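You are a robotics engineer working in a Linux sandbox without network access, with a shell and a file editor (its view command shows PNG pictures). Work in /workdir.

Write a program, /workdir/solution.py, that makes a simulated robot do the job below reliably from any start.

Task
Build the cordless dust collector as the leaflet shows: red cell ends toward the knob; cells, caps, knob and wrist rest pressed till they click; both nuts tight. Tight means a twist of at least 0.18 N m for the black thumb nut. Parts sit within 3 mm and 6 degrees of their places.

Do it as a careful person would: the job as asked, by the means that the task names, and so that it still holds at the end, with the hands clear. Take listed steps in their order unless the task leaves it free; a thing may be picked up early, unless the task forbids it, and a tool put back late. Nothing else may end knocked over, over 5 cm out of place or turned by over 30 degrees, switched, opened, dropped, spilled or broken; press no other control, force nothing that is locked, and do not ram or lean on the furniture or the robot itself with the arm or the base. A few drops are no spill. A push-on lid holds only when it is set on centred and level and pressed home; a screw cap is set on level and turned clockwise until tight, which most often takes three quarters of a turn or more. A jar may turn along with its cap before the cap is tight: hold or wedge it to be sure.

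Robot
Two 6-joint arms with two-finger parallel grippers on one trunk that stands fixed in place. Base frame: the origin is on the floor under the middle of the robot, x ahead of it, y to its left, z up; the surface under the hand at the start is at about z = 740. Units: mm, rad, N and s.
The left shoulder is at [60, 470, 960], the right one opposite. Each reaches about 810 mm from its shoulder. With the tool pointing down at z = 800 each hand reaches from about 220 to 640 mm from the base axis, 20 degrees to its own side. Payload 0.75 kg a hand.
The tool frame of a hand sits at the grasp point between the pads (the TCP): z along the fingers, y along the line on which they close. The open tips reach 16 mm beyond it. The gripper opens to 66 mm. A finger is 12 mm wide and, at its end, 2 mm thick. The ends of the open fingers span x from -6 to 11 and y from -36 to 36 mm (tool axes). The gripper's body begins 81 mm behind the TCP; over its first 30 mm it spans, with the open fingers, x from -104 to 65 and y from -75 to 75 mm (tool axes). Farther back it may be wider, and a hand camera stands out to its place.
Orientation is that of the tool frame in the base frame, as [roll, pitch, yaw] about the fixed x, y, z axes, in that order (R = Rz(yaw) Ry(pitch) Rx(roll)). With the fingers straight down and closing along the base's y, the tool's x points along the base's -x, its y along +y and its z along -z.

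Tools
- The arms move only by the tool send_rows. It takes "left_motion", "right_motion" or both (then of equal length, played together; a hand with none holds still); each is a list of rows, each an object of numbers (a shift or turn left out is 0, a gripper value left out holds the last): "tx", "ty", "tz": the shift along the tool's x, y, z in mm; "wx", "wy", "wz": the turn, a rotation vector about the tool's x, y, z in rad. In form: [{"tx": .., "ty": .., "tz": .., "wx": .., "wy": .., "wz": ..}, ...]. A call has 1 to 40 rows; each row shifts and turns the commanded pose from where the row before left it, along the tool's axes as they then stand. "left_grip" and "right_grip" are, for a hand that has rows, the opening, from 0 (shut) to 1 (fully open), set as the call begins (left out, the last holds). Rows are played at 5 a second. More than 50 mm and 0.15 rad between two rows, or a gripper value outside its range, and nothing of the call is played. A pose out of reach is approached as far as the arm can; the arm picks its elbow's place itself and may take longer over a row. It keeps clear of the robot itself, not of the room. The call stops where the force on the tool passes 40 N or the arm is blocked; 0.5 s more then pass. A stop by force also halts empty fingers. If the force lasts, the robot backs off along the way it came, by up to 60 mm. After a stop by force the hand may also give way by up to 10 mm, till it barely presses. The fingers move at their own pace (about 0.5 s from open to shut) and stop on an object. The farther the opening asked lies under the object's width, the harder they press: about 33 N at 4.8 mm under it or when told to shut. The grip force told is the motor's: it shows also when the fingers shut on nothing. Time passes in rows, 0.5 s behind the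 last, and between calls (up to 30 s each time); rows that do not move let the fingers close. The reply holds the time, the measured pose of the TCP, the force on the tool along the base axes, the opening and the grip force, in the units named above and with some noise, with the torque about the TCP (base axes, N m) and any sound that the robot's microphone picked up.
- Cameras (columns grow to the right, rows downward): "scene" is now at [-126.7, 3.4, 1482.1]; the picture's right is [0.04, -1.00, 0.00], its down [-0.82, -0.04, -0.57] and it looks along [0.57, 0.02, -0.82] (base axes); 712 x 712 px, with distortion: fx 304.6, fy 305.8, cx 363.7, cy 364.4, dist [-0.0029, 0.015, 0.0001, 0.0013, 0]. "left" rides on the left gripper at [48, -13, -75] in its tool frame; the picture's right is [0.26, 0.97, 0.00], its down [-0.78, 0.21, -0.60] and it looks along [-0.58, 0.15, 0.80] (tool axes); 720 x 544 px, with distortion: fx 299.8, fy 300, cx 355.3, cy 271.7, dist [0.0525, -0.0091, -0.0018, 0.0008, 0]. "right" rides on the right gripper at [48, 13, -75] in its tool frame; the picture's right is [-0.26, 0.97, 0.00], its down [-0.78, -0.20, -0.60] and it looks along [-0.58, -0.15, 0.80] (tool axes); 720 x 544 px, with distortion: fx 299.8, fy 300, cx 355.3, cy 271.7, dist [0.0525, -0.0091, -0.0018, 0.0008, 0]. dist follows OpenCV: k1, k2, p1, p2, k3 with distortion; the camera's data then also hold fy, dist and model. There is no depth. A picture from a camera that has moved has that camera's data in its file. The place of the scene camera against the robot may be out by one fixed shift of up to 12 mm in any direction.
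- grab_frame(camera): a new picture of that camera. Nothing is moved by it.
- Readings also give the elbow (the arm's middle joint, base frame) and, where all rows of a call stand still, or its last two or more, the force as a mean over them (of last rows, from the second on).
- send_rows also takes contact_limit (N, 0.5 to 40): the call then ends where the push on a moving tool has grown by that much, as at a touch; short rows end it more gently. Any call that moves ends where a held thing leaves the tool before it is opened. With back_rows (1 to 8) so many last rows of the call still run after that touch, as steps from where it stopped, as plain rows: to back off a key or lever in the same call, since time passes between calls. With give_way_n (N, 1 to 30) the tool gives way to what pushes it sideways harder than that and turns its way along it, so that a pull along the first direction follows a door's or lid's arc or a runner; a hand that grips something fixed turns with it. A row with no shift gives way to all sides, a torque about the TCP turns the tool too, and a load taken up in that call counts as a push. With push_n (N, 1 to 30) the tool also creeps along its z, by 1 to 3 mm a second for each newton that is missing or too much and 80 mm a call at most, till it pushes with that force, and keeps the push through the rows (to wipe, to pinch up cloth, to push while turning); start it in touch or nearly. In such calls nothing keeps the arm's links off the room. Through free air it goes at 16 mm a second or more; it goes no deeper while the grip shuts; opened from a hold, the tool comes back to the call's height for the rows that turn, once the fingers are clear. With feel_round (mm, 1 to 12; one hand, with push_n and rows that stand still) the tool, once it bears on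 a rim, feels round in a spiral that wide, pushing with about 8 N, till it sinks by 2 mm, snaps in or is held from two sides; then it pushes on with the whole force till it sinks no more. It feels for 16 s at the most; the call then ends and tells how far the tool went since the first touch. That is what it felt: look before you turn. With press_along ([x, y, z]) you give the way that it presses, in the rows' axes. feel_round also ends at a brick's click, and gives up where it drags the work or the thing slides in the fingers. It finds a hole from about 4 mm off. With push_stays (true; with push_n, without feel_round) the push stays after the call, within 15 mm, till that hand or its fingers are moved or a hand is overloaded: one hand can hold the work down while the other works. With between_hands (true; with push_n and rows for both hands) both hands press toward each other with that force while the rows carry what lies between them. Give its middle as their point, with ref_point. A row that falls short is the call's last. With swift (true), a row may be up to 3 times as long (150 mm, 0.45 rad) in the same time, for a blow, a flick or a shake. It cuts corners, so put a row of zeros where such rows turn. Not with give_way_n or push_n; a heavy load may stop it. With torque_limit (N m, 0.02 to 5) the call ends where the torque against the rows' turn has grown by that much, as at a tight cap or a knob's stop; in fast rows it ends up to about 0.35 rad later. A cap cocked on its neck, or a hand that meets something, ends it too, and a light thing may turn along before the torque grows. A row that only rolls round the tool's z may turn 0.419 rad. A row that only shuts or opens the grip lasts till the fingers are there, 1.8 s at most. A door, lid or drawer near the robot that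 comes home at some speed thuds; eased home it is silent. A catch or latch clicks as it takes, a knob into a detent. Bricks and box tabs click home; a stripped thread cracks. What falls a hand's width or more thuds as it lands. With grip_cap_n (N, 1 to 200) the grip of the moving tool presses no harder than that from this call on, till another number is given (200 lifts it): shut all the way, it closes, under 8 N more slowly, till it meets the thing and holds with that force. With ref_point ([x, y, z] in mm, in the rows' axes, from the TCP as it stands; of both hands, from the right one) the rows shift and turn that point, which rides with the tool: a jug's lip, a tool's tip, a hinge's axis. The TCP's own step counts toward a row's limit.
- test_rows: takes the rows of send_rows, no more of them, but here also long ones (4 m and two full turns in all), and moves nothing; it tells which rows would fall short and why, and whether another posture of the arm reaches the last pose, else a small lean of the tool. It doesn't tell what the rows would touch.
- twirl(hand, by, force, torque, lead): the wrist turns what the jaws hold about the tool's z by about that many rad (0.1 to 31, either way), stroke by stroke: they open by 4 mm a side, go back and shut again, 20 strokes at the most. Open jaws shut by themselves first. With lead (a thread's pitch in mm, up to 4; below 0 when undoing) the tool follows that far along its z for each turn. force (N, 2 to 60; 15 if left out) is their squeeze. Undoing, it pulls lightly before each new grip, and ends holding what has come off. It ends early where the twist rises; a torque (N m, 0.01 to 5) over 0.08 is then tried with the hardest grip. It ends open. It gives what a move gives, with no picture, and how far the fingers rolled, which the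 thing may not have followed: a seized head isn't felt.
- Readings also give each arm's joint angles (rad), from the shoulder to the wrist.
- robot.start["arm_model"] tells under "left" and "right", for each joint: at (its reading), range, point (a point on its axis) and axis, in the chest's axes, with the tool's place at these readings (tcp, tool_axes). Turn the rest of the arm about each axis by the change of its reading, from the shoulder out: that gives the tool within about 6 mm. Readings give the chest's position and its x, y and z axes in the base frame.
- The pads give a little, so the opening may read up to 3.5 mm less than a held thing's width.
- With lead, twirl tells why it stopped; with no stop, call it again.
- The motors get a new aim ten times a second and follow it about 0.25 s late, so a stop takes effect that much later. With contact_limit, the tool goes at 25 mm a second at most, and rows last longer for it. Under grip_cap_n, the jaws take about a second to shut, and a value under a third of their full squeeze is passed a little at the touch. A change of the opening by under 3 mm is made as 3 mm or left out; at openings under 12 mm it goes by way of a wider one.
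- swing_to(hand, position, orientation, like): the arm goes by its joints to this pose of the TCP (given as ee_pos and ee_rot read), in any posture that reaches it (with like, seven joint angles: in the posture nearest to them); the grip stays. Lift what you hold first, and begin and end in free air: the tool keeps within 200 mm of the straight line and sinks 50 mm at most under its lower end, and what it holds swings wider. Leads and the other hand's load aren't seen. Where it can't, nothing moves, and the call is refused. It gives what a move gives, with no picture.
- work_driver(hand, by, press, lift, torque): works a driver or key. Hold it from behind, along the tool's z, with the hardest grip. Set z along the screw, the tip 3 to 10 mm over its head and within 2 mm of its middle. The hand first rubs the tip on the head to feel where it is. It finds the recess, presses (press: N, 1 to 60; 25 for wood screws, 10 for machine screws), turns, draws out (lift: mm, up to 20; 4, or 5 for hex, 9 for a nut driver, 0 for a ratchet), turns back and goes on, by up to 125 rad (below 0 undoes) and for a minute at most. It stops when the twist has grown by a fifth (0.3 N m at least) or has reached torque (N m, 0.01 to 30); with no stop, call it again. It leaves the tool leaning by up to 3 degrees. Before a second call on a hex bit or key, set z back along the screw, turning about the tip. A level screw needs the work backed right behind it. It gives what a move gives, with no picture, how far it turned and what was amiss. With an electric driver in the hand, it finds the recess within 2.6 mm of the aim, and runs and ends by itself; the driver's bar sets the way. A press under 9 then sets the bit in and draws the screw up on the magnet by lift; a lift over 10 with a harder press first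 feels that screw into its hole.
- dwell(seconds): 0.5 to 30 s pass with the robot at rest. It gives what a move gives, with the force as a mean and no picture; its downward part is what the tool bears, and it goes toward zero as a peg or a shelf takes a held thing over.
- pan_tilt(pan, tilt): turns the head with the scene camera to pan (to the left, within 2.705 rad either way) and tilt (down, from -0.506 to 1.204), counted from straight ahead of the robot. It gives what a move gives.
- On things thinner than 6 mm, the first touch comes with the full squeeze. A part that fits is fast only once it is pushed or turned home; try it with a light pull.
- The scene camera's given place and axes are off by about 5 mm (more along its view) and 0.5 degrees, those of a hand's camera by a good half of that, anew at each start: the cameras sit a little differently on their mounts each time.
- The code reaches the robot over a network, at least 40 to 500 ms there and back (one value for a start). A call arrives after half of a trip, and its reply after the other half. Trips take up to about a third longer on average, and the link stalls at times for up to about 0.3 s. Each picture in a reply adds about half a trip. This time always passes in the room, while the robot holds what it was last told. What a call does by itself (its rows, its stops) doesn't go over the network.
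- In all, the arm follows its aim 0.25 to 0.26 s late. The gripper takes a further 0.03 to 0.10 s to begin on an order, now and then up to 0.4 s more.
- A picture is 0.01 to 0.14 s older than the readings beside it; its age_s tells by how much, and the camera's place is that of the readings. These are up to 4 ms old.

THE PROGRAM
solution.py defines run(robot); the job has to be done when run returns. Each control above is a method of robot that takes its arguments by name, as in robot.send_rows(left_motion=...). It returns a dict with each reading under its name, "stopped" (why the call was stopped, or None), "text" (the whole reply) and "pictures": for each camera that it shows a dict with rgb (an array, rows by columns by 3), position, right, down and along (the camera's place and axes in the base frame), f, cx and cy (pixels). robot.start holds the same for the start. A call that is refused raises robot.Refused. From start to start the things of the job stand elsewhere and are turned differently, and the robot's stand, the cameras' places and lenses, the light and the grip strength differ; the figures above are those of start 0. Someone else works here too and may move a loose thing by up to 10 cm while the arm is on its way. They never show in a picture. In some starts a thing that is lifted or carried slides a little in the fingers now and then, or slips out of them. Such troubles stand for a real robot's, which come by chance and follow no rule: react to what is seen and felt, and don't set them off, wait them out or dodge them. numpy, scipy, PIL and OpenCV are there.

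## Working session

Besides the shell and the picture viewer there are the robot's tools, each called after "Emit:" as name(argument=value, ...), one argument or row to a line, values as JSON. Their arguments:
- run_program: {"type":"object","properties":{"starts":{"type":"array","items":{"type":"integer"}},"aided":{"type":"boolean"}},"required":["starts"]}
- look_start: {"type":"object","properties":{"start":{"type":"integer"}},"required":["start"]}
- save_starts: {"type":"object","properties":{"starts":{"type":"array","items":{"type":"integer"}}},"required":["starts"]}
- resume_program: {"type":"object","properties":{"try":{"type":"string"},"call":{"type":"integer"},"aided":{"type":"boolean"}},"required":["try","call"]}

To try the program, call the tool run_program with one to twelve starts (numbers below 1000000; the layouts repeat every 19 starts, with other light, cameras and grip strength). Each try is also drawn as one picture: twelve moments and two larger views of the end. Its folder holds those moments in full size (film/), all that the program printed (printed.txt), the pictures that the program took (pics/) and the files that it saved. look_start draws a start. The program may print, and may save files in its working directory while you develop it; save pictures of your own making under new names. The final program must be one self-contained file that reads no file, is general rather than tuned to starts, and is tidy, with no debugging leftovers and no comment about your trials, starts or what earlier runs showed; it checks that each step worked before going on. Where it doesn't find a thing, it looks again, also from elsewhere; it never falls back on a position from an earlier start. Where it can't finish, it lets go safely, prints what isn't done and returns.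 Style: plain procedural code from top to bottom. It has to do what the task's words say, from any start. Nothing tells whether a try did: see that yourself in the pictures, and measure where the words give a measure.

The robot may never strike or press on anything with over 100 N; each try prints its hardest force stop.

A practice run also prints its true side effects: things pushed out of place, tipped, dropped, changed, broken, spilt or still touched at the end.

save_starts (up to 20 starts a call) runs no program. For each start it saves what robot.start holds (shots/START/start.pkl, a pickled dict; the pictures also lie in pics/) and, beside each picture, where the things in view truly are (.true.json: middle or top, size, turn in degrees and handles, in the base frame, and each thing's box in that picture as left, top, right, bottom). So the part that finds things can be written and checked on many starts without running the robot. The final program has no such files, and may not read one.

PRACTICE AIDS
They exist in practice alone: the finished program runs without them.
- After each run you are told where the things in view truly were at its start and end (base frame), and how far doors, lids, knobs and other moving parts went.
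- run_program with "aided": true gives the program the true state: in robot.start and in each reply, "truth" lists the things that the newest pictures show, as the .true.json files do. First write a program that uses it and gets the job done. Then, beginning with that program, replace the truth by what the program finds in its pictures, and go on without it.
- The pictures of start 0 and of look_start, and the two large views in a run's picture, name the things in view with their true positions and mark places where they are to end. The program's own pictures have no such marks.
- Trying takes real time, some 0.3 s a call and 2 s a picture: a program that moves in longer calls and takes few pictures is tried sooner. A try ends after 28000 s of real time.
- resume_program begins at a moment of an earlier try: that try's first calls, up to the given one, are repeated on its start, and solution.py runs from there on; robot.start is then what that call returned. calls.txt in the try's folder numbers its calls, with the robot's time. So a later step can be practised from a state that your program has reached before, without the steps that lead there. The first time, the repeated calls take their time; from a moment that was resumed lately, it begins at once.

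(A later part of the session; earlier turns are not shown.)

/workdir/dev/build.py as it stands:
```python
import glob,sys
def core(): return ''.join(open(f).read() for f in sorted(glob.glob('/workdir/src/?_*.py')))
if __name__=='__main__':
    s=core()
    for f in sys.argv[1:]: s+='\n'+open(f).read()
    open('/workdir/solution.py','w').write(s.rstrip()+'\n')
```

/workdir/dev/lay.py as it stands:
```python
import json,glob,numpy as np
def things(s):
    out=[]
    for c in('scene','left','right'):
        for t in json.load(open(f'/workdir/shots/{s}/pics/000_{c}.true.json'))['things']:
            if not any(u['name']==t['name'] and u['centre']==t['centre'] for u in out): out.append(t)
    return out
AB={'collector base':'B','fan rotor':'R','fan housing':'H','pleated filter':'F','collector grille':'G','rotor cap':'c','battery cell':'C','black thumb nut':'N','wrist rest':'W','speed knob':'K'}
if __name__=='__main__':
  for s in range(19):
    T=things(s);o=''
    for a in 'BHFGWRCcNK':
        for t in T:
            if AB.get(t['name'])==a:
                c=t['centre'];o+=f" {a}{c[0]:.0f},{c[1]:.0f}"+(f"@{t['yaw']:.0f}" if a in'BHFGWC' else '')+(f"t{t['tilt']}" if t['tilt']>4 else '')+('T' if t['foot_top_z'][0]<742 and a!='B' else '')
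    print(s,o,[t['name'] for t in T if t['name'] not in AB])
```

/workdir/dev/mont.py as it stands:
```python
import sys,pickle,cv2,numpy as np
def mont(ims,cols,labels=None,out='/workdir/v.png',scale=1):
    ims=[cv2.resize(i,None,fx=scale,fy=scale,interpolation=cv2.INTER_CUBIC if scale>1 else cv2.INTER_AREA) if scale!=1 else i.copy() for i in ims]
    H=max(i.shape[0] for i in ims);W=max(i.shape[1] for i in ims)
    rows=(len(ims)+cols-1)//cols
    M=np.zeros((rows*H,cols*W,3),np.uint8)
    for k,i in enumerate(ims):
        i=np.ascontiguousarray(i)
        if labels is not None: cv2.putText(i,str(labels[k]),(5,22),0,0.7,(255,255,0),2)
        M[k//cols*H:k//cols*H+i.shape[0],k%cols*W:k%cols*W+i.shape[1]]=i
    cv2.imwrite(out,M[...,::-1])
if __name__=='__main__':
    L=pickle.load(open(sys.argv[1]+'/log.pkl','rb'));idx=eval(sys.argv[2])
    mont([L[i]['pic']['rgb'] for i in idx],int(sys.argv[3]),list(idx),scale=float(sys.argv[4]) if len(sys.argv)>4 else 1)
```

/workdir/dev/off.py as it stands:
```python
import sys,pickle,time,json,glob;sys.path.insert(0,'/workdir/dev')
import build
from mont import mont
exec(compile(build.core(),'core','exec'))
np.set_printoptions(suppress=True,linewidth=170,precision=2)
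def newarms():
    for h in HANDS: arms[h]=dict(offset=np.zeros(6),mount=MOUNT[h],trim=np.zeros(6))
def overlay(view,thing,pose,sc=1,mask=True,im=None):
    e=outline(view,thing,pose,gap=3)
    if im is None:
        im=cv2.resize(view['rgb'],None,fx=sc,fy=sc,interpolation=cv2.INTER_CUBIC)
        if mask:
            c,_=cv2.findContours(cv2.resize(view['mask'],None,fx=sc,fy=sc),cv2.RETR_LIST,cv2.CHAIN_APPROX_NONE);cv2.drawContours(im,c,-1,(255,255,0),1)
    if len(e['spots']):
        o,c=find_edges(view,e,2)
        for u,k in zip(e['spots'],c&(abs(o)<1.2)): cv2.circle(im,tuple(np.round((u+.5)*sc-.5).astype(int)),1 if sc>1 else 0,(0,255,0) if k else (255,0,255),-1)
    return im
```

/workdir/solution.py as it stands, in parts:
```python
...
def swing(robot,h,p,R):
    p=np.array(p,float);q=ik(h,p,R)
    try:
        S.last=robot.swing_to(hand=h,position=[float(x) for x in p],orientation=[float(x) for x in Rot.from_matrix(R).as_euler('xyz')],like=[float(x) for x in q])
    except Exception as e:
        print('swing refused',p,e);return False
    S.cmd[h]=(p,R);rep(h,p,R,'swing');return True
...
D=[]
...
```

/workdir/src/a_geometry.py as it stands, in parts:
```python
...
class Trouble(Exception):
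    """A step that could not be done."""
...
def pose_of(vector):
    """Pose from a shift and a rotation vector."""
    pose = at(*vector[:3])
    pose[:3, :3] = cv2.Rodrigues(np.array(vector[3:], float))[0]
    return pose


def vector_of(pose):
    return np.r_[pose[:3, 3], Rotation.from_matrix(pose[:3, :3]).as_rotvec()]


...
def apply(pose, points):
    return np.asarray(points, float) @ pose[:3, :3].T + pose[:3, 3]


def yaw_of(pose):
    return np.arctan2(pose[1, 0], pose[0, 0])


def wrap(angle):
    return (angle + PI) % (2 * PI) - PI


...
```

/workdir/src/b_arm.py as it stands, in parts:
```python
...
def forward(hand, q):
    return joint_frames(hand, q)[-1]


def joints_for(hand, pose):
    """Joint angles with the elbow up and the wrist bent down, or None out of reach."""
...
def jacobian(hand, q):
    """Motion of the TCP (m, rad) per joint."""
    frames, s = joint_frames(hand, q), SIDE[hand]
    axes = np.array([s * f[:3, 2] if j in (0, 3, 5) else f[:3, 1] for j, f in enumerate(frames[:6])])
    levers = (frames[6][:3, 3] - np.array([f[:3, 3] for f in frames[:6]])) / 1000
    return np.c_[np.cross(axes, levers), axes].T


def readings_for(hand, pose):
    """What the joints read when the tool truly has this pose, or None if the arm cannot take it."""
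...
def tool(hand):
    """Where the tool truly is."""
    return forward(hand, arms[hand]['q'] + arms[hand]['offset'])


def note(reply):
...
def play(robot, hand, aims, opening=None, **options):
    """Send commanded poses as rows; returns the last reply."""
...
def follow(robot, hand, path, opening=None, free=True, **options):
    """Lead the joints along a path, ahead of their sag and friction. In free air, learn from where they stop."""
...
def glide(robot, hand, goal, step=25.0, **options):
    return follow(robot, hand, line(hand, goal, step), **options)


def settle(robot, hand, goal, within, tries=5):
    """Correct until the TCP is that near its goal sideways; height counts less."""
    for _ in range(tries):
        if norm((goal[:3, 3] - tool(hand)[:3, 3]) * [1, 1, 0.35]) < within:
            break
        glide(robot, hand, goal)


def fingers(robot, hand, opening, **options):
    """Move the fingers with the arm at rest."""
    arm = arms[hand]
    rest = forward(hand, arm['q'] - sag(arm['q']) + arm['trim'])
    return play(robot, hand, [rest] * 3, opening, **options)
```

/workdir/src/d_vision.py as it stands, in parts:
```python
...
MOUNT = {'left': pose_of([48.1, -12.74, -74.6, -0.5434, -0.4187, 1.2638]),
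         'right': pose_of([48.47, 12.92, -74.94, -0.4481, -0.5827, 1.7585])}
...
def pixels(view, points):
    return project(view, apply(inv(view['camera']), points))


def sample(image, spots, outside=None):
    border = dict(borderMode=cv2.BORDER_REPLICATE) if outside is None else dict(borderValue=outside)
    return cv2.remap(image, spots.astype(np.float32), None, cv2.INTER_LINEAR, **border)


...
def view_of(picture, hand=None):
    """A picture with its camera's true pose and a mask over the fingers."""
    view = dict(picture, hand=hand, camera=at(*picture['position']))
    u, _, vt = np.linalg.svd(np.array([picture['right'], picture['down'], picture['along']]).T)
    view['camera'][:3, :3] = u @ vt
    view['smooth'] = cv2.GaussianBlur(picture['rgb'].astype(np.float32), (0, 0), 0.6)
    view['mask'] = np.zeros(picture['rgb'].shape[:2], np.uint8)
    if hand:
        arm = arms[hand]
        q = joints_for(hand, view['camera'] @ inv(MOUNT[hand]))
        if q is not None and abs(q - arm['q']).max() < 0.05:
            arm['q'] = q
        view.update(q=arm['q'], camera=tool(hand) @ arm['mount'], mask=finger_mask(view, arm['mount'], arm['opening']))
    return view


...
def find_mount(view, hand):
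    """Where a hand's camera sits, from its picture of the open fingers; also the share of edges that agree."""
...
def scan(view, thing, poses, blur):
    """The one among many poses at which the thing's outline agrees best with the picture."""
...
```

```bash
cd /workdir/dev; cat > t2.py <<'E'
from off import *
from lay import things as truth,AB
S={}
def add(k,v,p): 
    S.setdefault(k,[]).append(sample(v['smooth'],pixels(v,np.array(p,float).reshape(1,-1,3)))[0].mean(0))
newarms()
for s in range(19):
    d=pickle.load(open(f'../shots/{s}/start.pkl','rb'));v=view_of(d['pictures']['scene']);T=truth(s)
    # align using the rest and filter: brute shift
    best=None
    caps=np.array([t['centre'] for t in T if AB[t['name']]=='c']);cells=np.array([t['centre'] for t in T if AB[t['name']]=='C'])
    for dx in range(-30,31,2):
        for dy in range(-30,31,2):
            c=sample(v['smooth'],pixels(v,(caps+[dx,dy,0])[None]))[0];sc=(c[:,0]-c[:,2]).sum()
            if best is None or sc>best[0]: best=(sc,dx,dy)
    o=np.array([best[1],best[2],0.]);print(o[:2],end=' ')
    for t in T:
        k=AB[t['name']];c=t['centre']+o;R=at(*c)@rz(np.radians(t['yaw']))
        if k in'cCN': add(k,v,c)
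        if k=='C': add('red',v,apply(R,[28,0,0]))
        if k=='R': add('R',v,apply(R,[[9,0,0],[-9,0,0],[0,9,0],[0,-9,0]]))
        if k=='W': add('W',v,c+[0,0,23]);add('tray',v,c+[200,0,-23]);add('wood',v,c+[100,-220,-27])
        if k=='H': add('H',v,c+[-42,0,0])
        if k=='F': add('Ftab',v,c+[0,0,8]);add('F',v,apply(R,[60,0,0]))
        if k=='G': add('G',v,apply(R,[[x,18,-5] for x in range(40,90,3)]));add('beige',v,c+[56,0,-16])
        if k=='B': add('white',v,apply(R,[[-100,-10,-33],[100,-10,-33]]))
print()
for k,a in S.items():
    a=np.array(a);m=a.mean(1)+10;f=np.c_[a.mean(1),(a[:,0]-a[:,1])/m*100,(a[:,1]-a[:,2])/m*100];print(k,*[np.percentile(f[:,i],[4,15,50,85,96]).round().astype(int) for i in range(3)])
E
python3 t2.py
```

```text
[-14.  -4.] [16. -4.] [-6. 12.] [  6. -12.] [0. 0.] [ 8. -6.] [14. -6.] [ 6. -8.] [0. 6.] [-4.  2.] [2. 8.] [-4.  0.] [-6.  4.] [ 6. -2.] [2. 8.] [ 6. -6.] [-16.  12.] [-4. -6.] [ 8. 14.] 
white [179 207 234 253 254] [-2 -1  0  1  2] [-2 -1  0  2  3]
R [ 65  74  86 100 113] [-4 -3  0  5  6] [-8 -5  0  3  6]
H [111 137 151 165 186] [-21 -21 -19 -16  -9] [1 2 6 8 9]
Ftab [ 88 100 125 148 154] [-30 -28 -21 -19 -11] [-32 -30 -25 -18 -10]
F [155 157 172 190 214] [-3 -2  1  2  6] [0 0 4 6 7]
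G [111 123 141 149 166] [ 1  2  4  8 10] [ 3  5  8 11 13]
beige [125 132 153 178 197] [ 2  3  4  8 11] [ 5  7  9 13 14]
c [128 136 148 159 166] [30 33 37 41 44] [22 24 30 33 35]
C [127 134 152 168 180] [-39 -37 -33 -30 -28] [18 21 25 30 32]
red [104 112 120 140 167] [25 46 57 71 81] [-8 -5 -1  3 13]
N [ 78  91 113 124 128] [-4 -2  0  4  6] [-6 -4  0  3  5]
W [186 192 214 224 248] [ 3 10 13 15 17] [-6 -5 -3  0  0]
tray [170 180 207 218 234] [-9 -7 -5 -2  0] [-8 -7 -4 -2 -1]
wood [154 166 188 201 220] [ 8  8 11 13 17] [13 15 19 20 21]
```

```bash
cd /workdir/dev; python3 - <<'E'
from off import *
ims=[]
for s in range(0,19,2):
    d=pickle.load(open(f'../shots/{s}/start.pkl','rb'));v=view_of(d['pictures']['scene'])
    g=v['rgb'].astype(np.float32).mean(2);hp=abs(g-cv2.blur(g,(3,1)))/(cv2.blur(g,(5,5))+20)
    X,Y=np.meshgrid(np.arange(700,220,-2.),np.arange(660,100,-2.),indexing='ij');u=pixels(v,np.stack([X,Y,0*X+755],-1))
    a=sample(v['rgb'],u);b=cv2.blur(sample(hp,u),(5,5));ims+=[np.vstack([a,np.repeat((b*4000).clip(0,255).astype(np.uint8)[...,None],3,2)])]
mont(ims,5)
E
```

```text
(no output)
```

View /workdir/v.png

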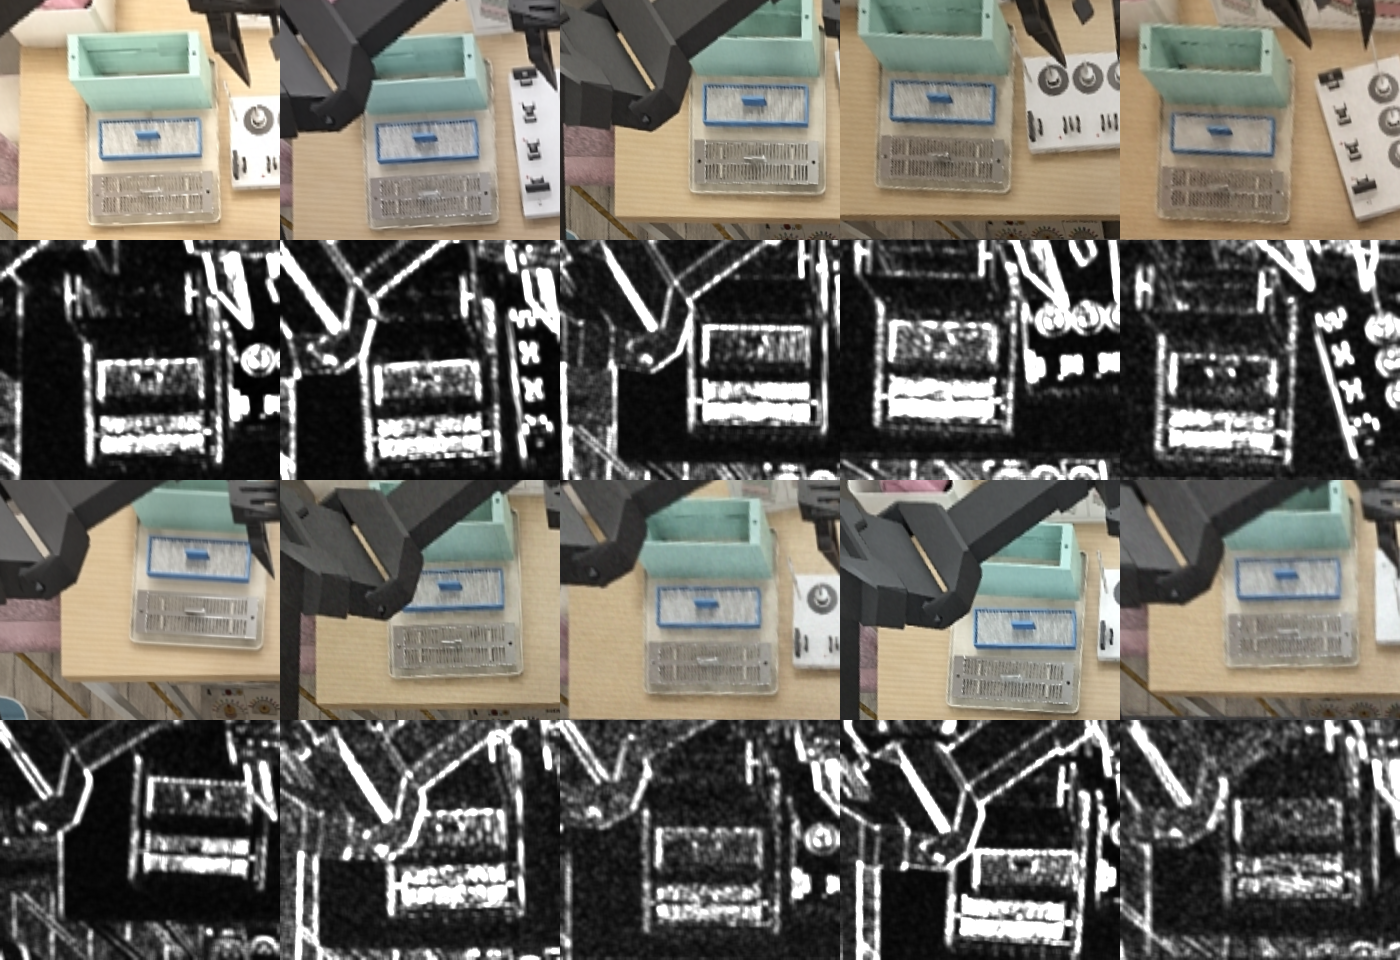

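```bash
cd /workdir/src; python3 - <<'E'
p='d_vision.py';s=open(p).read()
a=s.index("        q = joints_for(hand, view['camera'] @ inv(MOUNT[hand]))");b=s.index("        view.update(q=arm")
s=s[:a]+"""        read = forward(hand, arm['q'])
        crept = joints_for(hand, at(*(picture['position'] - (read @ MOUNT[hand])[:3, 3])) @ read)
        arm['q'] = arm['q'] if crept is None else crept
"""+s[b:]
open(p,'w').write(s)
E
cat > e_find.py <<'E'
# ---------------------------------------------------------------- finding things roughly, in a picture laid flat on the table

CELL = 2.0
MAP_X, MAP_Y = np.meshgrid(np.arange(220, 820, CELL), np.arange(-640, 680, CELL), indexing='ij')

# Red over green and green over blue, in percent of the brightness, and how widely these spread.
HUES = {'orange': (40, 32, 14), 'green': (-35, 26, 20), 'red': (62, -1, 26), 'mint': (-20, 6, 9), 'pink': (13, -3, 7),
        'blue': (-24, -27, 15), 'wood': (11.5, 20, 8), 'tray': (-5, -5, 6), 'plain': (2, 3, 9)}

# Per kind: the height it is seen at, the turn after which it repeats (0: round), the least score, and its patches as
# (look, weight, x, y, half length, half width, breadth if only a rim).
PATTERNS = {
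    'base': (20, 2 * PI, 0.5, [('white', 0.8, 0, -10, 138, 14, 0), ('white', 0.4, 0, 0, 142, 87, 8), ('white', -0.7, 0, 0, 165, 110, 10)]
             + [('white', -0.25, x, y, 22, 22, 8) for x, y in SHAFTS]
             + [('white', -0.1, MIDDLE + k * 115.9, CELL_ROW, 5, 20, 0) for k in (-1, 1)]),
    'housing': (40, PI, 0.35, [('mint', 1, 0, 0, 120, 58, 0), ('mint', -0.5, 0, 0, 160, 100, 20)]),
    'rest': (44, PI, 0.3, [('pink', 1, 0, 0, 116, 24, 0), ('pink', -1, 0, 0, 140, 50, 14)]),
    'filter': (22, PI, 0.15, [('blue', 1, 0, 0, 103, 39, 7), ('blue', -0.5, 0, 0, 120, 56, 10)]),
    'grille': (15, PI, 0.12, [('slots', 0.5, 0, y, 98, 13, 0) for y in (-20, 20)] + [('slots', -0.5, 0, 0, 125, 56, 12)]),
    'rotor': (12, 0, 0.55, [('dark', 0.4, 0, 0, 14, 14, 0), ('dark', 0.6, 0, 0, 26, 26, 10), ('ground', 0.5, 0, 0, 46, 46, 8),
                            ('one', -0.3, 0, 0, 5, 5, 0)]),
    'cell': (13, 2 * PI, 0.45, [('green', 1, -5, 0, 25, 6, 0), ('red', 0.6, 28, 0, 4, 6, 0), ('green', -1, 0, 0, 42, 22, 8)]),
    'cap': (12, 0, 0.3, [('orange', 1, 0, 0, 6, 6, 0), ('orange', -1, 0, 0, 20, 20, 6), ('ground', 0.2, 0, 0, 24, 24, 6),
                         ('one', -0.2, 0, 0, 5, 5, 0)]),
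    'knob': (14, 0, 0.25, [('mint', 1, 0, 0, 8, 8, 0), ('mint', -1, 0, 0, 26, 26, 7), ('ground', 0.5, 0, 0, 30, 30, 8),
                           ('one', -0.4, 0, 0, 5, 5, 0)]),
    'nut': (11, 0, 0.3, [('dark', 1, 0, 0, 11, 11, 0), ('dark', -1, 0, 0, 26, 26, 6), ('ground', 0.5, 0, 0, 30, 30, 8),
                         ('one', -0.4, 0, 0, 5, 5, 0)])}


def looks_like(view, name):
    """How much each pixel has a certain look, from 0 to 1."""
    rgb = view['smooth']
    light = rgb.mean(2)
    if name in HUES:
        u, v, spread = HUES[name]
        miss = np.hypot(100 * (rgb[..., 0] - rgb[..., 1]) / (light + 10) - u, 100 * (rgb[..., 1] - rgb[..., 2]) / (light + 10) - v)
        return np.clip(1.6 - miss / spread, 0, 1) * np.clip(light / 25 - 2.5, 0, 1)
    if name == 'ground':
        return np.maximum(looks_like(view, 'wood'), looks_like(view, 'tray')) * np.clip(light / 30 - 3.5, 0, 1)
    table = sample(light, pixels(view, np.dstack([MAP_X, MAP_Y, 0 * MAP_X + TABLE])[::8, ::8]), outside=np.nan)
    light = light / np.nanpercentile(table, 65)
    if name == 'white':
        return np.clip((light * rgb[..., 2] / (rgb.mean(2) + 1) - 0.8) / 0.2, 0, 1) * looks_like(view, 'plain')
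    if name == 'dark':
        return np.clip((0.8 - light) / 0.2, 0, 1) * np.clip(2 - np.ptp(rgb, axis=2) / 20, 0, 1)
    if name == 'slots':
        raw = view['rgb'].mean(2)
        grain = cv2.blur(abs(raw - cv2.blur(raw, (3, 3))) / (raw + 20), (3, 3))
        return np.clip(grain / 0.03 - 0.3, 0, 1) * np.clip((1.0 - cv2.blur(light, (3, 3))) / 0.15, 0, 1) * looks_like(view, 'plain')
    return np.ones_like(light)


def laid_flat(view, name, height):
    spots = pixels(view, np.dstack([MAP_X, MAP_Y, 0 * MAP_X + TABLE + height]))
    return sample((looks_like(view, name) * (view['mask'] == 0)).astype(np.float32), spots, outside=0)


def patch(x, y, half_x, half_y, rim, yaw, reach):
    """A patch of a pattern as a filter that averages over it; round where there is no yaw."""
    a, b = np.meshgrid(*[np.arange(-reach, reach + 1) * CELL] * 2, indexing='ij')
    if yaw is None:
        depth = half_x - np.hypot(a, b)
    else:
        c, s = np.cos(yaw), np.sin(yaw)
        depth = np.minimum(half_x - abs(c * a + s * b - x), half_y - abs(c * b - s * a - y))
    cover = np.clip(depth / CELL + 0.5, 0, 1) * (np.clip((rim - depth) / CELL + 0.5, 0, 1) if rim else 1)
    return cover / cover.sum()


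def covered(thing, margin):
    """The part of the map that a thing stands on."""
    corners = np.vstack([piece['points'] for piece in SHAPES[thing['kind']]])
    spots = (apply(thing['pose'], corners)[:, 1::-1] - [MAP_Y[0, 0], MAP_X[0, 0]]) / CELL
    area = cv2.fillConvexPoly(np.zeros(MAP_X.shape, np.uint8), cv2.convexHull(spots.round().astype(np.int32)), 1)
    return cv2.distanceTransform(1 - area, cv2.DIST_L2, 3) * CELL <= margin


def spot(view, kind, taken, count=1):
    """The likeliest places of a kind of thing, outside the taken part of the map: (score, x, y, yaw) each."""
    height, period, least, patches = PATTERNS[kind]
    maps = {name: laid_flat(view, name, height) for name in {p[0] for p in patches}}
    reach = int(max(np.hypot(abs(p[2]) + p[4], abs(p[3]) + p[5]) for p in patches) / CELL) + 1
    best, best_yaw = np.full(MAP_X.shape, -9.0), np.zeros(MAP_X.shape)
    for yaw in np.arange(0, period, np.radians(4)) if period else [None]:
        score = sum(cv2.filter2D(flat, -1, sum(p[1] * patch(*p[2:], yaw, reach) for p in patches if p[0] == name))
                    for name, flat in maps.items())
        best_yaw[score > best] = yaw or 0
        best = np.maximum(best, score)
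    best[taken] = -9
    found = []
    while len(found) < count and best.max() > least:
        i = np.unravel_index(best.argmax(), best.shape)
        found.append((best[i], MAP_X[i], MAP_Y[i], best_yaw[i]))
        best[np.hypot(MAP_X - MAP_X[i], MAP_Y - MAP_Y[i]) < 1.2 * CELL * reach * 0.6] = -9
    return found


E
cd ../dev; cat > t3.py <<'E'
from off import *
from lay import things as truth
NM={'collector base':'base','fan rotor':'rotor','fan housing':'housing','pleated filter':'filter','collector grille':'grille','rotor cap':'cap','battery cell':'cell','black thumb nut':'nut','wrist rest':'rest','speed knob':'knob'}
N=dict(base=1,housing=1,rest=1,filter=1,grille=1,rotor=3,cell=3,cap=3,knob=1,nut=2)
if __name__=='__main__':
  newarms()
  for s in eval(sys.argv[1]):
    d=pickle.load(open(f'../shots/{s}/start.pkl','rb'));v=view_of(d['pictures']['scene']);T=truth(s);o='';t0=time.time()
    for k,n in N.items():
        o+=' | '+k[:3]
        for sc,x,y,a in spot(v,k,MAP_X<0,n+1):
            tt=[t for t in T if NM[t['name']]==k];e=min([np.hypot(t['centre'][0]-x,t['centre'][1]-y) for t in tt]+[99])
            o+=f" {sc:.2f}"+('' if e<35 else f'({x:.0f},{y:.0f})')
            if k=='base' and e<35: o+=f"@{np.degrees(wrap(a-np.radians(tt[0]['yaw']))):.0f}"
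    print(s,o,round(time.time()-t0,1))
E
python3 t3.py "range(0,19,2)"
```

```text
0  | bas 0.87@0 0.50(302,-260) | hou 0.80 | res 0.60 0.36(220,-342) | fil 0.20 | gri 0.64(796,66) 0.64(818,214) | rot 1.02(818,324) 0.97(616,206) 0.96 0.91(818,444) | cel 1.47 1.36 1.21 0.61 | cap 0.86 0.85 0.85 0.31(248,634) | kno 0.95(442,-354) 0.30(624,294) | nut 0.95 0.92 0.77(608,102) 4.8
2  | bas 0.72@2 | hou 0.78 | res 0.96 0.48(818,492) | fil 0.39 0.19(418,266) | gri 0.78 0.60(752,-38) | rot 0.90(572,-478) 0.89 0.87(466,554) 0.85 | cel 1.47 1.45 1.42 0.69(398,-300) | cap 0.84 0.82 0.66 | kno 0.79(412,-396) 0.37(406,-226) | nut 1.00 0.92 0.65(332,142) 4.7
4  | bas 0.77@1 | hou 0.72 | res 0.97 0.46(358,-466) | fil 0.45 0.22(482,170) | gri 0.68 0.49(650,-44) | rot 1.07(720,-640) 1.05 1.00(720,-514) 0.98(664,-640) | cel 1.49 1.46 1.36 0.80 | cap 0.87 0.85 0.85 | kno 0.84(480,-424) 0.36(700,170) | nut 1.02 0.98 0.65(626,-596) 4.6
6  | bas 0.99@-2 | hou 0.80 | res 0.96 0.46(376,-58) | fil 0.28 | gri 0.47(548,166) 0.44(818,390) | rot 0.98(654,264) 0.97(818,-258) 0.97(770,-254) 0.97 | cel 1.47 1.45 1.37 0.75 | cap 0.86 0.84 0.81 | kno 0.78(440,-316) 0.27(566,342) | nut 0.88 0.78 0.69(678,172) 4.7
8  | bas 1.00@-1 0.55(572,-130) | hou 0.62 | res 0.62 | fil | gri 0.41(446,458) 0.38(816,-184) | rot 0.94(624,-324) 0.88(668,-346) 0.87(732,-136) 0.87(652,-240) | cel 1.46 1.42 1.37 0.54(402,-204) | cap 0.73 0.72 0.70 | kno | nut 0.71(640,-236) 0.59 0.55(670,-248) 4.6
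10  | bas 0.57(508,-630) 0.52@-3 | hou 0.62 | res 0.97 0.55(406,652) | fil 0.38 0.21(462,198) | gri 0.77 0.55(644,22) | rot 1.03 0.94(746,-548) 0.92 0.88(518,532) | cel 1.47 1.47 1.47 0.81(506,-410) | cap 0.86 0.82 0.78 | kno 0.99(586,-470) 0.37(606,180) | nut 1.05 1.02 0.92(672,-640) 4.5
12  | bas 0.64@0 0.51(548,-588) | hou 0.47(540,270) | res 0.99 0.47(350,-196) | fil 0.33 0.20(406,246) | gri 0.72 0.59(722,-74) | rot 0.99 0.94 0.90(768,-452) 0.85(454,548) | cel 1.47 1.46 1.44 0.71(446,-360) | cap 0.88 0.76 0.73 | kno 0.98(510,-406) 0.32(688,438) | nut 1.04 0.93 0.65(668,-546) 4.4
14  | bas 0.72@-1 | hou 0.89 | res 0.99 0.47(312,-142) | fil 0.34 0.18(368,294) | gri 0.75 0.64(780,-26) | rot 0.99 0.90(220,678) 0.90 0.88(516,584) | cel 1.48 1.46 1.40 0.63(406,-216) | cap 0.78 0.76 0.67 | kno 0.72(442,-364) 0.35(414,-226) | nut 0.81 0.76 0.63(538,-262) 4.7
16  | bas 0.73@1 0.64(798,410) | hou 0.62(504,270) | res 0.99 0.46(294,-188) | fil 0.59 0.31(220,-294) | gri 0.80 0.61(744,-92) | rot 0.89 0.89 0.88 0.87(604,90) | cel 1.50 1.47 1.43 0.70(388,-264) | cap 0.88 0.87 0.86 | kno 0.95(430,-448) 0.33(598,204) | nut 0.91 0.90 0.62(540,-10) 4.6
18  | bas 0.57(512,-580) 0.52@-2 | hou 0.70 | res 0.98 0.53(392,676) | fil 0.23 | gri 0.69 0.55(658,-62) | rot 0.93 0.87(504,506) 0.87(480,548) 0.83(644,146) | cel 1.36 1.34 1.21 0.53(460,-350) | cap 0.47 0.43 0.39 | kno 0.79(534,-450) 0.37(474,-192) | nut 0.92 0.87 0.66(566,36) 4.6
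```

```bash
cd /workdir/src; python3 - <<'E'
p='e_find.py';s=open(p).read()
s=s.replace('''def looks_like(view, name):''','''def balanced(view):
    """A view with its colours evened out, so that the table top looks the same in any light."""
    spots = pixels(view, np.dstack([MAP_X, MAP_Y, 0 * MAP_X + TABLE])[40::6, ::6])
    colours = sample(view['smooth'], spots)[sample(view['mask'], spots, outside=9) == 0]
    warmth = (colours[:, 0] - colours[:, 2]) / (colours.mean(1) + 10)
    wood = colours[(warmth > 0.2) & (warmth < 0.6) & (colours.mean(1) > 110)]
    if len(wood) < 30:
        return view
    return dict(view, smooth=view['smooth'] * (WOOD / np.median(wood, 0)).astype(np.float32))


def looks_like(view, name):''')
s=s.replace("CELL = 2.0\n","CELL = 2.0\nWOOD = np.array([216, 194, 156])\n")
s=s.replace('''    table = sample(light, pixels(view, np.dstack([MAP_X, MAP_Y, 0 * MAP_X + TABLE])[::8, ::8]), outside=np.nan)
    light = light / np.nanpercentile(table, 65)
''','''    light = light / WOOD.mean()
''')
open(p,'w').write(s)
E
cat > f_moves.py <<'E'
# ---------------------------------------------------------------- getting about, and calibrating the arms

CLEAR = TABLE + 150


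def stance(x, y, z, heading, lean=0.0):
    """The tool pointing down, leaning toward its heading, with the camera on the side that faces away from it."""
    return at(x, y, z) @ rz(heading) @ ry(PI - lean)


def bearing(hand, point):
    return np.arctan2(point[1] - SHOULDER[hand][1], point[0] - SHOULDER[hand][0])


def raised(hand, pose, height):
    """Joint readings with the tool at least that high, drawn in toward the shoulder as far as needed."""
    pose, away = at(z=max(0, height - pose[2, 3])) @ pose, bearing(hand, pose[:3, 3])
    for draw in range(0, 200, 4):
        q = joints_for(hand, at(-draw * np.cos(away), -draw * np.sin(away)) @ pose)
        if q is not None and q[2] > LOWEST[2] + 0.1:
            return q - arms[hand]['offset']
    raise Trouble('a pose is out of reach')


def between(start, end):
    count = int(np.max(abs(end - start) / [0.06, 0.06, 0.08, 0.1, 0.1, 0.13])) + 1
    return [start + (end - start) * i / count for i in range(1, count + 1)]


def rise(robot, hand, height=CLEAR, **options):
    """Go straight up to a height, and make sure of the commanded pose there."""
    arm, pose = arms[hand], tool(hand)
    if pose[2, 3] < height - 12:
        follow(robot, hand, [raised(hand, pose, z) for z in np.linspace(pose[2, 3], height, int((height - pose[2, 3]) / 25) + 2)[1:]],
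               **options)
    if not arm['synced']:
        swing(robot, hand, arm['q'])


def travel(robot, hand, goal, height=CLEAR, **options):
    """Go up, over and down to a pose, with the other arm out of the way."""
    arm = arms[hand]
    end = readings_for(hand, goal)
    if end is None:
        raise Trouble('a pose is out of reach')
    for other in HANDS:
        if other != hand and not arms[other]['parked']:
            park(robot, other)
    rise(robot, hand, height)
    arm['parked'] = False
    top = raised(hand, goal, height)
    path = []
    for q in between(arm['q'], top):
        pose = forward(hand, q + arm['offset'])
        path.append(raised(hand, pose, height) if pose[2, 3] < height - 10 else q)
    drop = height - goal[2, 3]
    if drop > 0:
        path += [raised(hand, goal, z) for z in np.linspace(height, goal[2, 3], int(drop / 25) + 2)[1:-1]] + [end]
    reply = follow(robot, hand, path, **options)
    if reply['stopped'] and not arm.get('holding'):
        raise Trouble(f'the {hand} arm was stopped: {reply["stopped"]}')


def park(robot, hand):
    """Fold an arm to its own side, out of the scene camera's view of the table."""
    arm = arms[hand]
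    rise(robot, hand)
    rest = np.array([-0.45, -0.25, 1.85, 0, 1.54, np.clip(arm['q'][5], -1.6, 1.6)])
    follow(robot, hand, between(arm['q'], rest))
    arm['parked'] = True


def gaze(hand, point, height, roll, least_lean=0.0):
    """A pose of the tool, that high above a point, from which its camera sees the point well."""
    away = bearing(hand, point)
    for lean in np.arange(least_lean, 1.2, 0.05):
        pose = stance(*point, away, lean) @ rz(SIDE[hand] * roll) @ at(x=-15, z=-height / np.cos(lean))
        q = readings_for(hand, pose)
        if q is not None and q[2] > 0.55:
            return pose
    return None


def calibrate(base, sightings):
    """Fit each arm's joint offsets, and the base's place, to what the hand cameras saw of the base."""
    first = {hand: arms[hand]['mount'] for hand in HANDS}

    def unpack(v):
        pose = at(v[0], v[1]) @ base['pose'] @ rz(v[2])
        return pose, {hand: (v[3 + 9 * i:9 + 9 * i], pose_of(np.r_[0, 0, 0, v[9 + 9 * i:12 + 9 * i]]) @ first[hand])
                      for i, hand in enumerate(HANDS)}

    def errors(v):
        pose, fitted = unpack(v)
        misses = [vector_of(inv(forward(hand, q + fitted[hand][0])) @ pose @ inv(seen) @ inv(fitted[hand][1]))
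                  for hand, q, seen in sightings]
        return np.r_[np.ravel(misses / np.repeat([0.7, 0.003], 3)), v / np.r_[15, 15, 0.1, ([0.05] * 6 + [0.004] * 3) * 2]]

    best = least_squares(errors, np.zeros(21), loss='soft_l1', f_scale=2, x_scale=np.r_[1, 1, [0.003] * 19])
    base['pose'], fitted = unpack(best.x)
    for hand in HANDS:
        arms[hand]['offset'], arms[hand]['mount'] = fitted[hand]
    return best.fun[:-21].reshape(-1, 6)


def learn_arms(robot, base):
    """Look at the base from several sides with each hand, and calibrate."""
    sightings = []
    for hand in HANDS:
        seen = 0
        for roll, height, lean, aside in ((0, 190, 0, 0), (-2.3, 150, 0.5, 40), (-1.1, 135, 0, -40), (1.1, 150, 0.45, -40),
                                          (2.4, 135, 0, 40), (0.5, 170, 0.3, 0), (-0.5, 170, 0.1, 0), (-1.7, 170, 0.2, 0)):
            pose = gaze(hand, apply(base['pose'], [aside, 0, 0]), height, roll, lean)
            if pose is None or seen == 5:
                continue
            travel(robot, hand, pose)
            view = look(robot, hand)
            turns = np.arange(-0.15, 0.151, 0.015)
            rough = scan(view, base, [view['camera'] @ pose_of([0, 0, 0, a, b, c]) @ inv(view['camera']) @ base['pose']
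                                      for c in (-0.08, -0.04, 0, 0.04, 0.08) for a in turns for b in turns], 2)
            found = fit(view, base, rough, [15, 15, 15, 0.1, 0.1, 0.1], (16, 10, 6, 4, 3, 2))
            if found['share'] > 0.7 and found['count'] > 70:
                sightings.append((hand, view['q'], inv(view['camera']) @ found['pose']))
                seen += 1
        if seen < 3:
            raise Trouble(f'the {hand} camera could not make out the base')
    return calibrate(base, sightings)


def wake(robot):
    for hand in HANDS:
        arms[hand] = dict(offset=np.zeros(6), trim=np.zeros(6), mount=MOUNT[hand], synced=False, parked=False, holding=None)
    note(robot.start)
    things.clear()
    shares = {}
    for hand in HANDS:
        arms[hand]['mount'], shares[hand] = find_mount(view_of(robot.start['pictures'][hand], hand), hand)
    for hand in HANDS:
        park(robot, hand)
        if shares[hand] < 0.85:
            mount, share = find_mount(look(robot, hand), hand)
            arms[hand]['mount'] = mount if share > shares[hand] else arms[hand]['mount']


E
cat > ../dev/log.py <<'E'
import pickle as _pk, time as _tm, copy as _cp
np.set_printoptions(suppress=True,linewidth=170,precision=2)
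LOG=[];CALLS=[]
class Spy:
    def __init__(s,r): s.r=r;s.start=r.start;s.Refused=r.Refused;s.n=0;s.last=r.start;s.truth=r.start.get('truth')
    def __getattr__(s,k):
        f=getattr(s.r,k)
        def g(**a):
            s.n+=1;r=f(**a)
            if r.get('truth'): s.truth=r['truth']
            if 'clock' in r: s.last=r
            CALLS.append(dict(n=s.n,name=k,args={a_:b for a_,b in a.items() if not a_.endswith('motion')},reply={a_:b for a_,b in r.items() if a_!='pictures'}))
            if r.get('stopped'): print('  STOP',s.n,k,r['stopped'])
            return r
        return g
_look=look
def look(robot,camera):
    v=_look(robot,camera)
    LOG.append(dict(n=robot.n,view={k:(cv2.imencode('.png',x)[1] if k in('rgb','mask') else x) for k,x in v.items() if k!='smooth'},arms=_cp.deepcopy(arms),things=_cp.deepcopy(things),truth=robot.truth,fits=[]))
    return v
_fit=fit
def fit(view,thing,pose,*a,**k):
    r=_fit(view,thing,pose,*a,**k)
    if LOG: LOG[-1]['fits'].append(dict(i=[j for j,t in enumerate(things) if t is thing],kind=thing['kind'],prior=pose,**r))
    return r
def dump(**k): _pk.dump(dict(log=LOG,calls=CALLS,**k),open('log.pkl','wb'))
E
cat > ../dev/x1.py <<'E'
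def run(robot):
    robot=Spy(robot);D=[];P=[]
    try:
        wake(robot);v=balanced(look(robot,'scene'));sc,x,y,a=spot(v,'base',MAP_X<0)[0]
        base=dict(kind='base',pose=at(x,y,TABLE+PLATE)@rz(a));things.append(base)
        res=learn_arms(robot,base);print((res*np.repeat([.7,.172],3)))
        print(base['pose'][:3,3],np.degrees(yaw_of(base['pose'])),[np.degrees(arms[h]['offset']) for h in HANDS],robot.last['clock'])
        h='left';rng=np.random.default_rng(0);B=base['pose']
        p=apply(B,[-70,-10,0]);az=bearing(h,p)
        G=stance(p[0],p[1],810,az+PI/2);travel(robot,h,G,opening=0)
        for k in range(8):
            g=at(*(rng.normal(size=3)*[2,2,1]*(k>0)))@G;o=[]
            for i in range(5):
                glide(robot,h,g);o.append((tool(h)[:3,3]-g[:3,3]).round(1));D.append(dict(q=arms[h]['q'],goal=readings_for(h,g),aim=joints_for(h,arms[h]['aim']),trim=arms[h]['trim']))
            print(*o,arms[h]['trim']*1000)
        G=stance(p[0],p[1],760+17.3+2,az+PI/2);glide(robot,h,G);settle(robot,h,G,.5);a0=arms[h]['aim'];t0=tool(h)
        for d in([0,0,-6],[0,0,-12],[0,0,-20],[0,0,-30],[0,0,-20],[4,0,-20],[-4,0,-20],[0,4,-20],[0,-4,-20],[0,0,-10],[0,0,0]):
            r=play(robot,h,[at(*d)@a0]*3);P.append(dict(q=arms[h]['q'],aim=joints_for(h,arms[h]['aim']),F=r[h+'_wrist_force'],M=r[h+'_ft_torque']))
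            print(d,(tool(h)[:3,3]-t0[:3,3]).round(1),P[-1]['F'],P[-1]['M'],((P[-1]['aim']-P[-1]['q']+sag(P[-1]['q']))*1000).round())
            if r['stopped']: break
        rise(robot,h,opening=40)
        p=apply(B,[*SHAFTS[1],20]);hd=yaw_of(B)+PI/2
        if abs(wrap(hd-az))>PI/2: hd+=PI
        G=stance(*p,hd);travel(robot,h,at(z=30)@G);settle(robot,h,at(z=30)@G,.7);glide(robot,h,G,step=10);settle(robot,h,G,.7)
        r=fingers(robot,h,0);print('grip',r['left_opening'],r['left_finger_force'],r['left_wrist_force']);look(robot,h)
        for g in (at(-40,0,0)@G,at(-80,0,0)@G,at(-80,0,0)@G@rz(.35),at(-80,0,20)@G@rz(.35),at(-80,0,40)@G@rz(.35)):
            r=glide(robot,h,g,step=6,free=False);e=vector_of(tool(h)@inv(g));print('drag',(tool(h)-g)[:3,3],np.degrees(e[3:]),r['left_wrist_force'],r['left_ft_torque'],r['left_opening'],r['stopped'])
        look(robot,'scene')
        glide(robot,h,at(-80,0,0)@G@rz(.35),step=5,free=False);fingers(robot,h,45);rise(robot,h);park(robot,h);look(robot,'scene')
    finally: dump(D=D,P=P)
E
cd ..; python3 dev/build.py dev/log.py dev/x1.py; python3 -m pyflakes solution.py 2>&1 | head; python3 -c "import solution"
```

```text
python3.13: No module named pyflakes
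```

Emit:
run_program(
  starts=[0],
  aided=true,
)

```text
start 0: the program ran to its end; ended at 146 s after 100 calls; force stops 1, the hardest at 41 N; side effects: none; picture: runs/007_start0/film.png
truly, at the start (base frame, mm): collector base middle [431.0, 62.0, 793.0], turned -88.0 degrees; fan rotor middle [539.0, -160.0, 753.0], turned -90.0 degrees; fan rotor middle [538.0, -248.0, 753.0], turned -90.0 degrees; fan rotor middle [538.0, -336.0, 753.0], turned -90.0 degrees; fan housing middle [543.0, 372.0, 780.0], turned -88.0 degrees; pleated filter middle [431.0, 368.0, 764.0], turned -88.0 degrees; collector grille middle [323.0, 365.0, 760.0], turned -88.0 degrees; rotor cap middle [464.0, -140.0, 751.0], turned -90.0 degrees; rotor cap middle [464.0, -183.0, 751.0], turned -90.0 degrees; rotor cap middle [464.0, -226.0, 751.0], turned -90.0 degrees; battery cell middle [392.0, -160.0, 757.0], turned -90.0 degrees; battery cell middle [392.0, -248.0, 757.0], turned -90.0 degrees; battery cell middle [459.0, -413.0, 749.0], turned 8.0 degrees; black thumb nut middle [366.0, -366.0, 751.0], turned -24.0 degrees; black thumb nut middle [463.0, -313.0, 751.0], turned -90.0 degrees; wrist rest middle [303.0, -247.0, 767.0], turned -90.0 degrees
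truly, at the end (base frame, mm): collector base middle [358.0, 66.0, 793.0], turned -85.0 degrees; fan rotor middle [539.0, -160.0, 753.0], turned -90.0 degrees; fan rotor middle [538.0, -248.0, 753.0], turned -90.0 degrees; fan rotor middle [538.0, -336.0, 753.0], turned -90.0 degrees; fan housing middle [543.0, 372.0, 780.0], turned -88.0 degrees; pleated filter middle [431.0, 368.0, 764.0], turned -88.0 degrees; collector grille middle [323.0, 365.0, 760.0], turned -88.0 degrees; rotor cap middle [464.0, -140.0, 751.0], turned -90.0 degrees; rotor cap middle [464.0, -183.0, 751.0], turned -90.0 degrees; rotor cap middle [464.0, -226.0, 751.0], turned -90.0 degrees; battery cell middle [392.0, -160.0, 757.0], turned -90.0 degrees; battery cell middle [392.0, -248.0, 757.0], turned -90.0 degrees; battery cell middle [459.0, -413.0, 749.0], turned 8.0 degrees; black thumb nut middle [366.0, -366.0, 751.0], turned -24.0 degrees; black thumb nut middle [463.0, -313.0, 751.0], turned -90.0 degrees; wrist rest middle [303.0, -247.0, 767.0], turned -90.0 degrees
0.11  0.17]
 [ 0.21  0.47  0.01 -0.11 -0.02 -0.07]
 [-0.01  0.83 -2.18 -0.19 -0.31 -0.16]
 [ 1.17  0.54  0.45 -0.06 -0.01  0.02]
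 [-0.38 -0.42 -0.78 -0.18 -0.15 -0.12]
 [-1.78  0.15  2.14 -0.04  0.15 -0.17]
 [-0.01 -1.47  0.   -0.41  0.1   0.03]
 [ 1.47  2.23 -0.24  0.52 -0.39  0.01]
 [-1.61  0.31  0.15  0.18  0.75  0.29]]
[428.97  64.86 760.  ] -88.40536942485976 [array([ 0.94, -0.3 ,  0.13, -2.57,  0.49, -0.94]), array([ 0.98, -0.27,  0.12, -2.08,  0.21, -1.46])] 61.1
[ 1.  -0.2 -0.7] [-0.1  2.4  0. ] [ 1.2 -0.1  1.1] [ 0.9 -0.4 -0.5] [-0.5  0.9  0.3] [ 1.56 -2.39  7.81  3.13 -4.1  -3.82]
[ 0.3 -1.5  0.2] [ 0.6  0.7 -0.2] [-0.5 -0.7  0. ] [1.1 0.4 0.2] [-0.1  0.   0.2] [ 1.56 -2.88  9.63  4.3  -2.58 -3.4 ]
[-3.8 -0.6 -3.2] [-1.4  0.2  1. ] [ 0.2  0.1 -0.3] [ 0.1 -0.6  1.3] [ 1.2 -0.5  0. ] [-2.37 -1.38  4.08  2.84  0.63 -1.36]
[0.9 2.4 1.4] [2.4 0.5 1.6] [-0.4  1.6 -0.8] [ 1.6 -0.5  0.6] [-0.  -0.1 -1.4] [ 5.27  0.02  4.1   1.22  1.74 -1.77]
[-0.  -1.2  0.1] [ 0.1 -0.   0.3] [-1.3  0.3  0.4] [ 0.4 -0.4  0.2] [-0.6 -0.2  0.2] [ 3.77  0.15  5.98  0.57 -2.93  0.37]
[-1.5 -1.   0.2] [-1.2 -2.2  0. ] [-0.8 -0.6 -0.6] [-0.3  0.8 -0.4] [ 0.7 -1.7  0.9] [-3.18 -0.04  9.8   3.54 -3.08 -0.29]
[-0.4  0.9 -1.2] [-1.5 -0.7  0.7] [ 1.4 -1.   0.4] [-0.  -0.6 -0.2] [-1.5  2.4 -0.1] [-3.13  1.31  7.27 -0.91 -4.59  0.97]
[-0.4  1.8 -1.2] [ 1.3  1.4 -0.3] [0.9 0.7 1.1] [ 1.5  1.2 -0.9] [0.5 0.5 0.4] [ 3.94  0.16  7.74 -0.25 -6.93  1.04]
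[0, 0, -6] [-0.  -0.  -0.1] [1.7, -4.4, 8.8] [0.12, 0.18, 0.17] [-7. 15. 17. -8. -9. -7.]
[0, 0, -12] [ 0.1 -0.  -0.2] [-1.3, -0.5, 15.6] [0.19, 0.31, 0.13] [ -7.  27.  16.  -8. -19.  -8.]
[0, 0, -20] [ 0.1 -0.1 -0.3] [-5.6, 4.2, 25.7] [0.27, 0.47, 0.12] [ -7.  46.  12.  -6. -28.  -9.]
  STOP 78 send_rows stopped in row 3 (left hand): the force on the tool passed its limit at 41 N (the readings are from after the stop); the commanded pose is now the measured one
[0, 0, -30] [ 1.3 -1.2  0.2] [2.0, -2.7, -0.8] [-0.1, -0.08, 0.01] [-0. 22. 11. -0.  1. -0.]
grip 25.2 32.9 [5.2, -4.1, -0.8]
drag [11.57 10.35  0.05] [-0.14 -0.62  1.36] [14.8, -8.2, -3.6] [0.2, -0.02, -0.06] 25.5 None
drag [14.54 11.72  0.27] [ 0.04 -0.57  1.86] [10.9, -5.8, -3.7] [0.08, -0.02, -0.05] 25.5 None
drag [7.98 9.55 0.03] [0.42 0.28 1.76] [-4.9, 10.0, 0.0] [-0.05, -0.09, 0.38] 25.2 None
drag [ 1.35  7.76 -9.85] [1.21 0.94 0.4 ] [2.9, -1.4, -13.0] [0.09, -0.16, 0.05] 25.2 None
drag [ -2.98   6.66 -12.73] [1.88 1.23 0.21] [1.7, -1.3, -14.5] [0.16, -0.19, -0.06] 25.2 None
```

```bash
cd /workdir/dev; python3 - <<'E'
from off import *
d=pickle.load(open('../runs/007_start0/log.pkl','rb'));P=d['P'][:3]
for p in P:
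    J=jacobian('left',p['q']);print(J.T@np.r_[p['F'],p['M']],(p['aim']-p['q']+sag(p['q']))*1000)
print(P[0]['q']);print([c['reply']['text'] for c in d['calls'] if c['n']==78][0][:900])
E
cat > x2.py <<'E'
def run(robot):
    robot=Spy(robot);S=[]
    try:
        wake(robot);v=balanced(look(robot,'scene'));sc,x,y,a=spot(v,'base',MAP_X<0)[0]
        base=dict(kind='base',pose=at(x,y,TABLE+PLATE)@rz(a));things.append(base)
        learn_arms(robot,base);rng=np.random.default_rng(0);B=base['pose']
        def shot(h,pose):
            if pose is None: return
            travel(robot,h,at(*rng.normal(size=3)*[6,6,4])@pose@pose_of(np.r_[0,0,0,rng.normal(size=3)*.04]) if 0 else pose,height=min(CLEAR,pose[2,3]+40))
            q=arms[h]['q'].copy();follow(robot,h,[q+rng.choice([-1,1],6)*[.02,.015,.02,.03,.03,.05]]*2);v=look(robot,h);LOG[-1]['way']=np.sign(arms[h]['q']-q);LOG[-1]['force']=arms[h]['force']
            return v
        for h in HANDS:
            for i in range(22):
                v=shot(h,gaze(h,apply(B,[rng.uniform(-100,100),rng.uniform(-50,50),0]),rng.uniform(125,170),rng.uniform(-2.8,2.8),rng.choice([0,0,.2,.4])))
                if v: fit(v,base,B,[5,5,5,.03,.03,.03])
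        for h,p,ht in (('right',(538,-248,755),60),('right',(464,-183,752),45),('right',(463,-335,752),45),('right',(392,-248,755),55),('right',(303,-247,790),110),('left',(543,372,816),130),('left',(431,368,770),100),('left',(323,365,765),110)):
            for roll,lean in((0,0),(1.6,.1),(-1.6,.1),(2.8,.35),(0,.45)):
                g=gaze(h,np.array(p,float),ht+25*(lean>.3),roll,lean)
                if g is not None: travel(robot,h,g);look(robot,h)
        print(robot.last['clock'])
    finally: dump()
E
cd ..; python3 dev/build.py dev/log.py dev/x2.py
```

```text
[ 0.83 -4.89 -3.54  0.54 -0.64  0.18] [-6.64 15.05 16.56 -8.42 -8.99 -7.17]
[ 0.49 -7.2  -3.31  0.43  0.44  0.14] [ -6.53  27.48  15.83  -8.07 -18.69  -7.63]
[  0.26 -10.85  -3.33   0.4    1.83   0.14] [ -6.88  45.79  11.52  -6.37 -27.71  -9.38]
[0.74 0.72 1.45 0.05 0.96 1.58]
clock: 114.6
left_ee_pos: [419.8, 131.8, 777.9]
left_ee_rot: [-3.119, -0.038, -2.274]
left_wrist_force: [2.0, -2.7, -0.8]
left_mean force: [-11.97, 10.29, 34.03]
left_ft_torque: [-0.1, -0.08, 0.01]
left_opening: 0.0
left_finger_force: 0.0
left_joint angles: [0.738, 0.716, 0.0, 1.459, 0.047, 0.944, 1.578]
left_elbow: [238.9, 306.9, 1148.0]
right_ee_pos: [314.5, -593.1, 1054.2]
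right_ee_rot: [3.136, 0.0, 1.088]
right_wrist_force: [1.0, -0.3, -0.4]
right_mean force: [1.31, -0.69, 0.16]
right_ft_torque: [0.02, 0.12, -0.06]
right_opening: 66.0
right_finger_force: 0.1
right_joint angles: [-0.452, -0.255, 0.0, 1.864, 0.002, 1.527, 1.602]
right_elbow: [44.0, -462.0, 1265.1]
left joints allow a turn about the tool's z of: [4.538, -1.396]
chest position: [0.2, -0.2, 960.0]
chest axes: [[1.0, -0.0001, -0.0001], [0.0001, 1.0, 0.0001], [0.0001, -0.0001, 1.0]]
head pan, tilt: [0.044, 0.969]
stops so f
```

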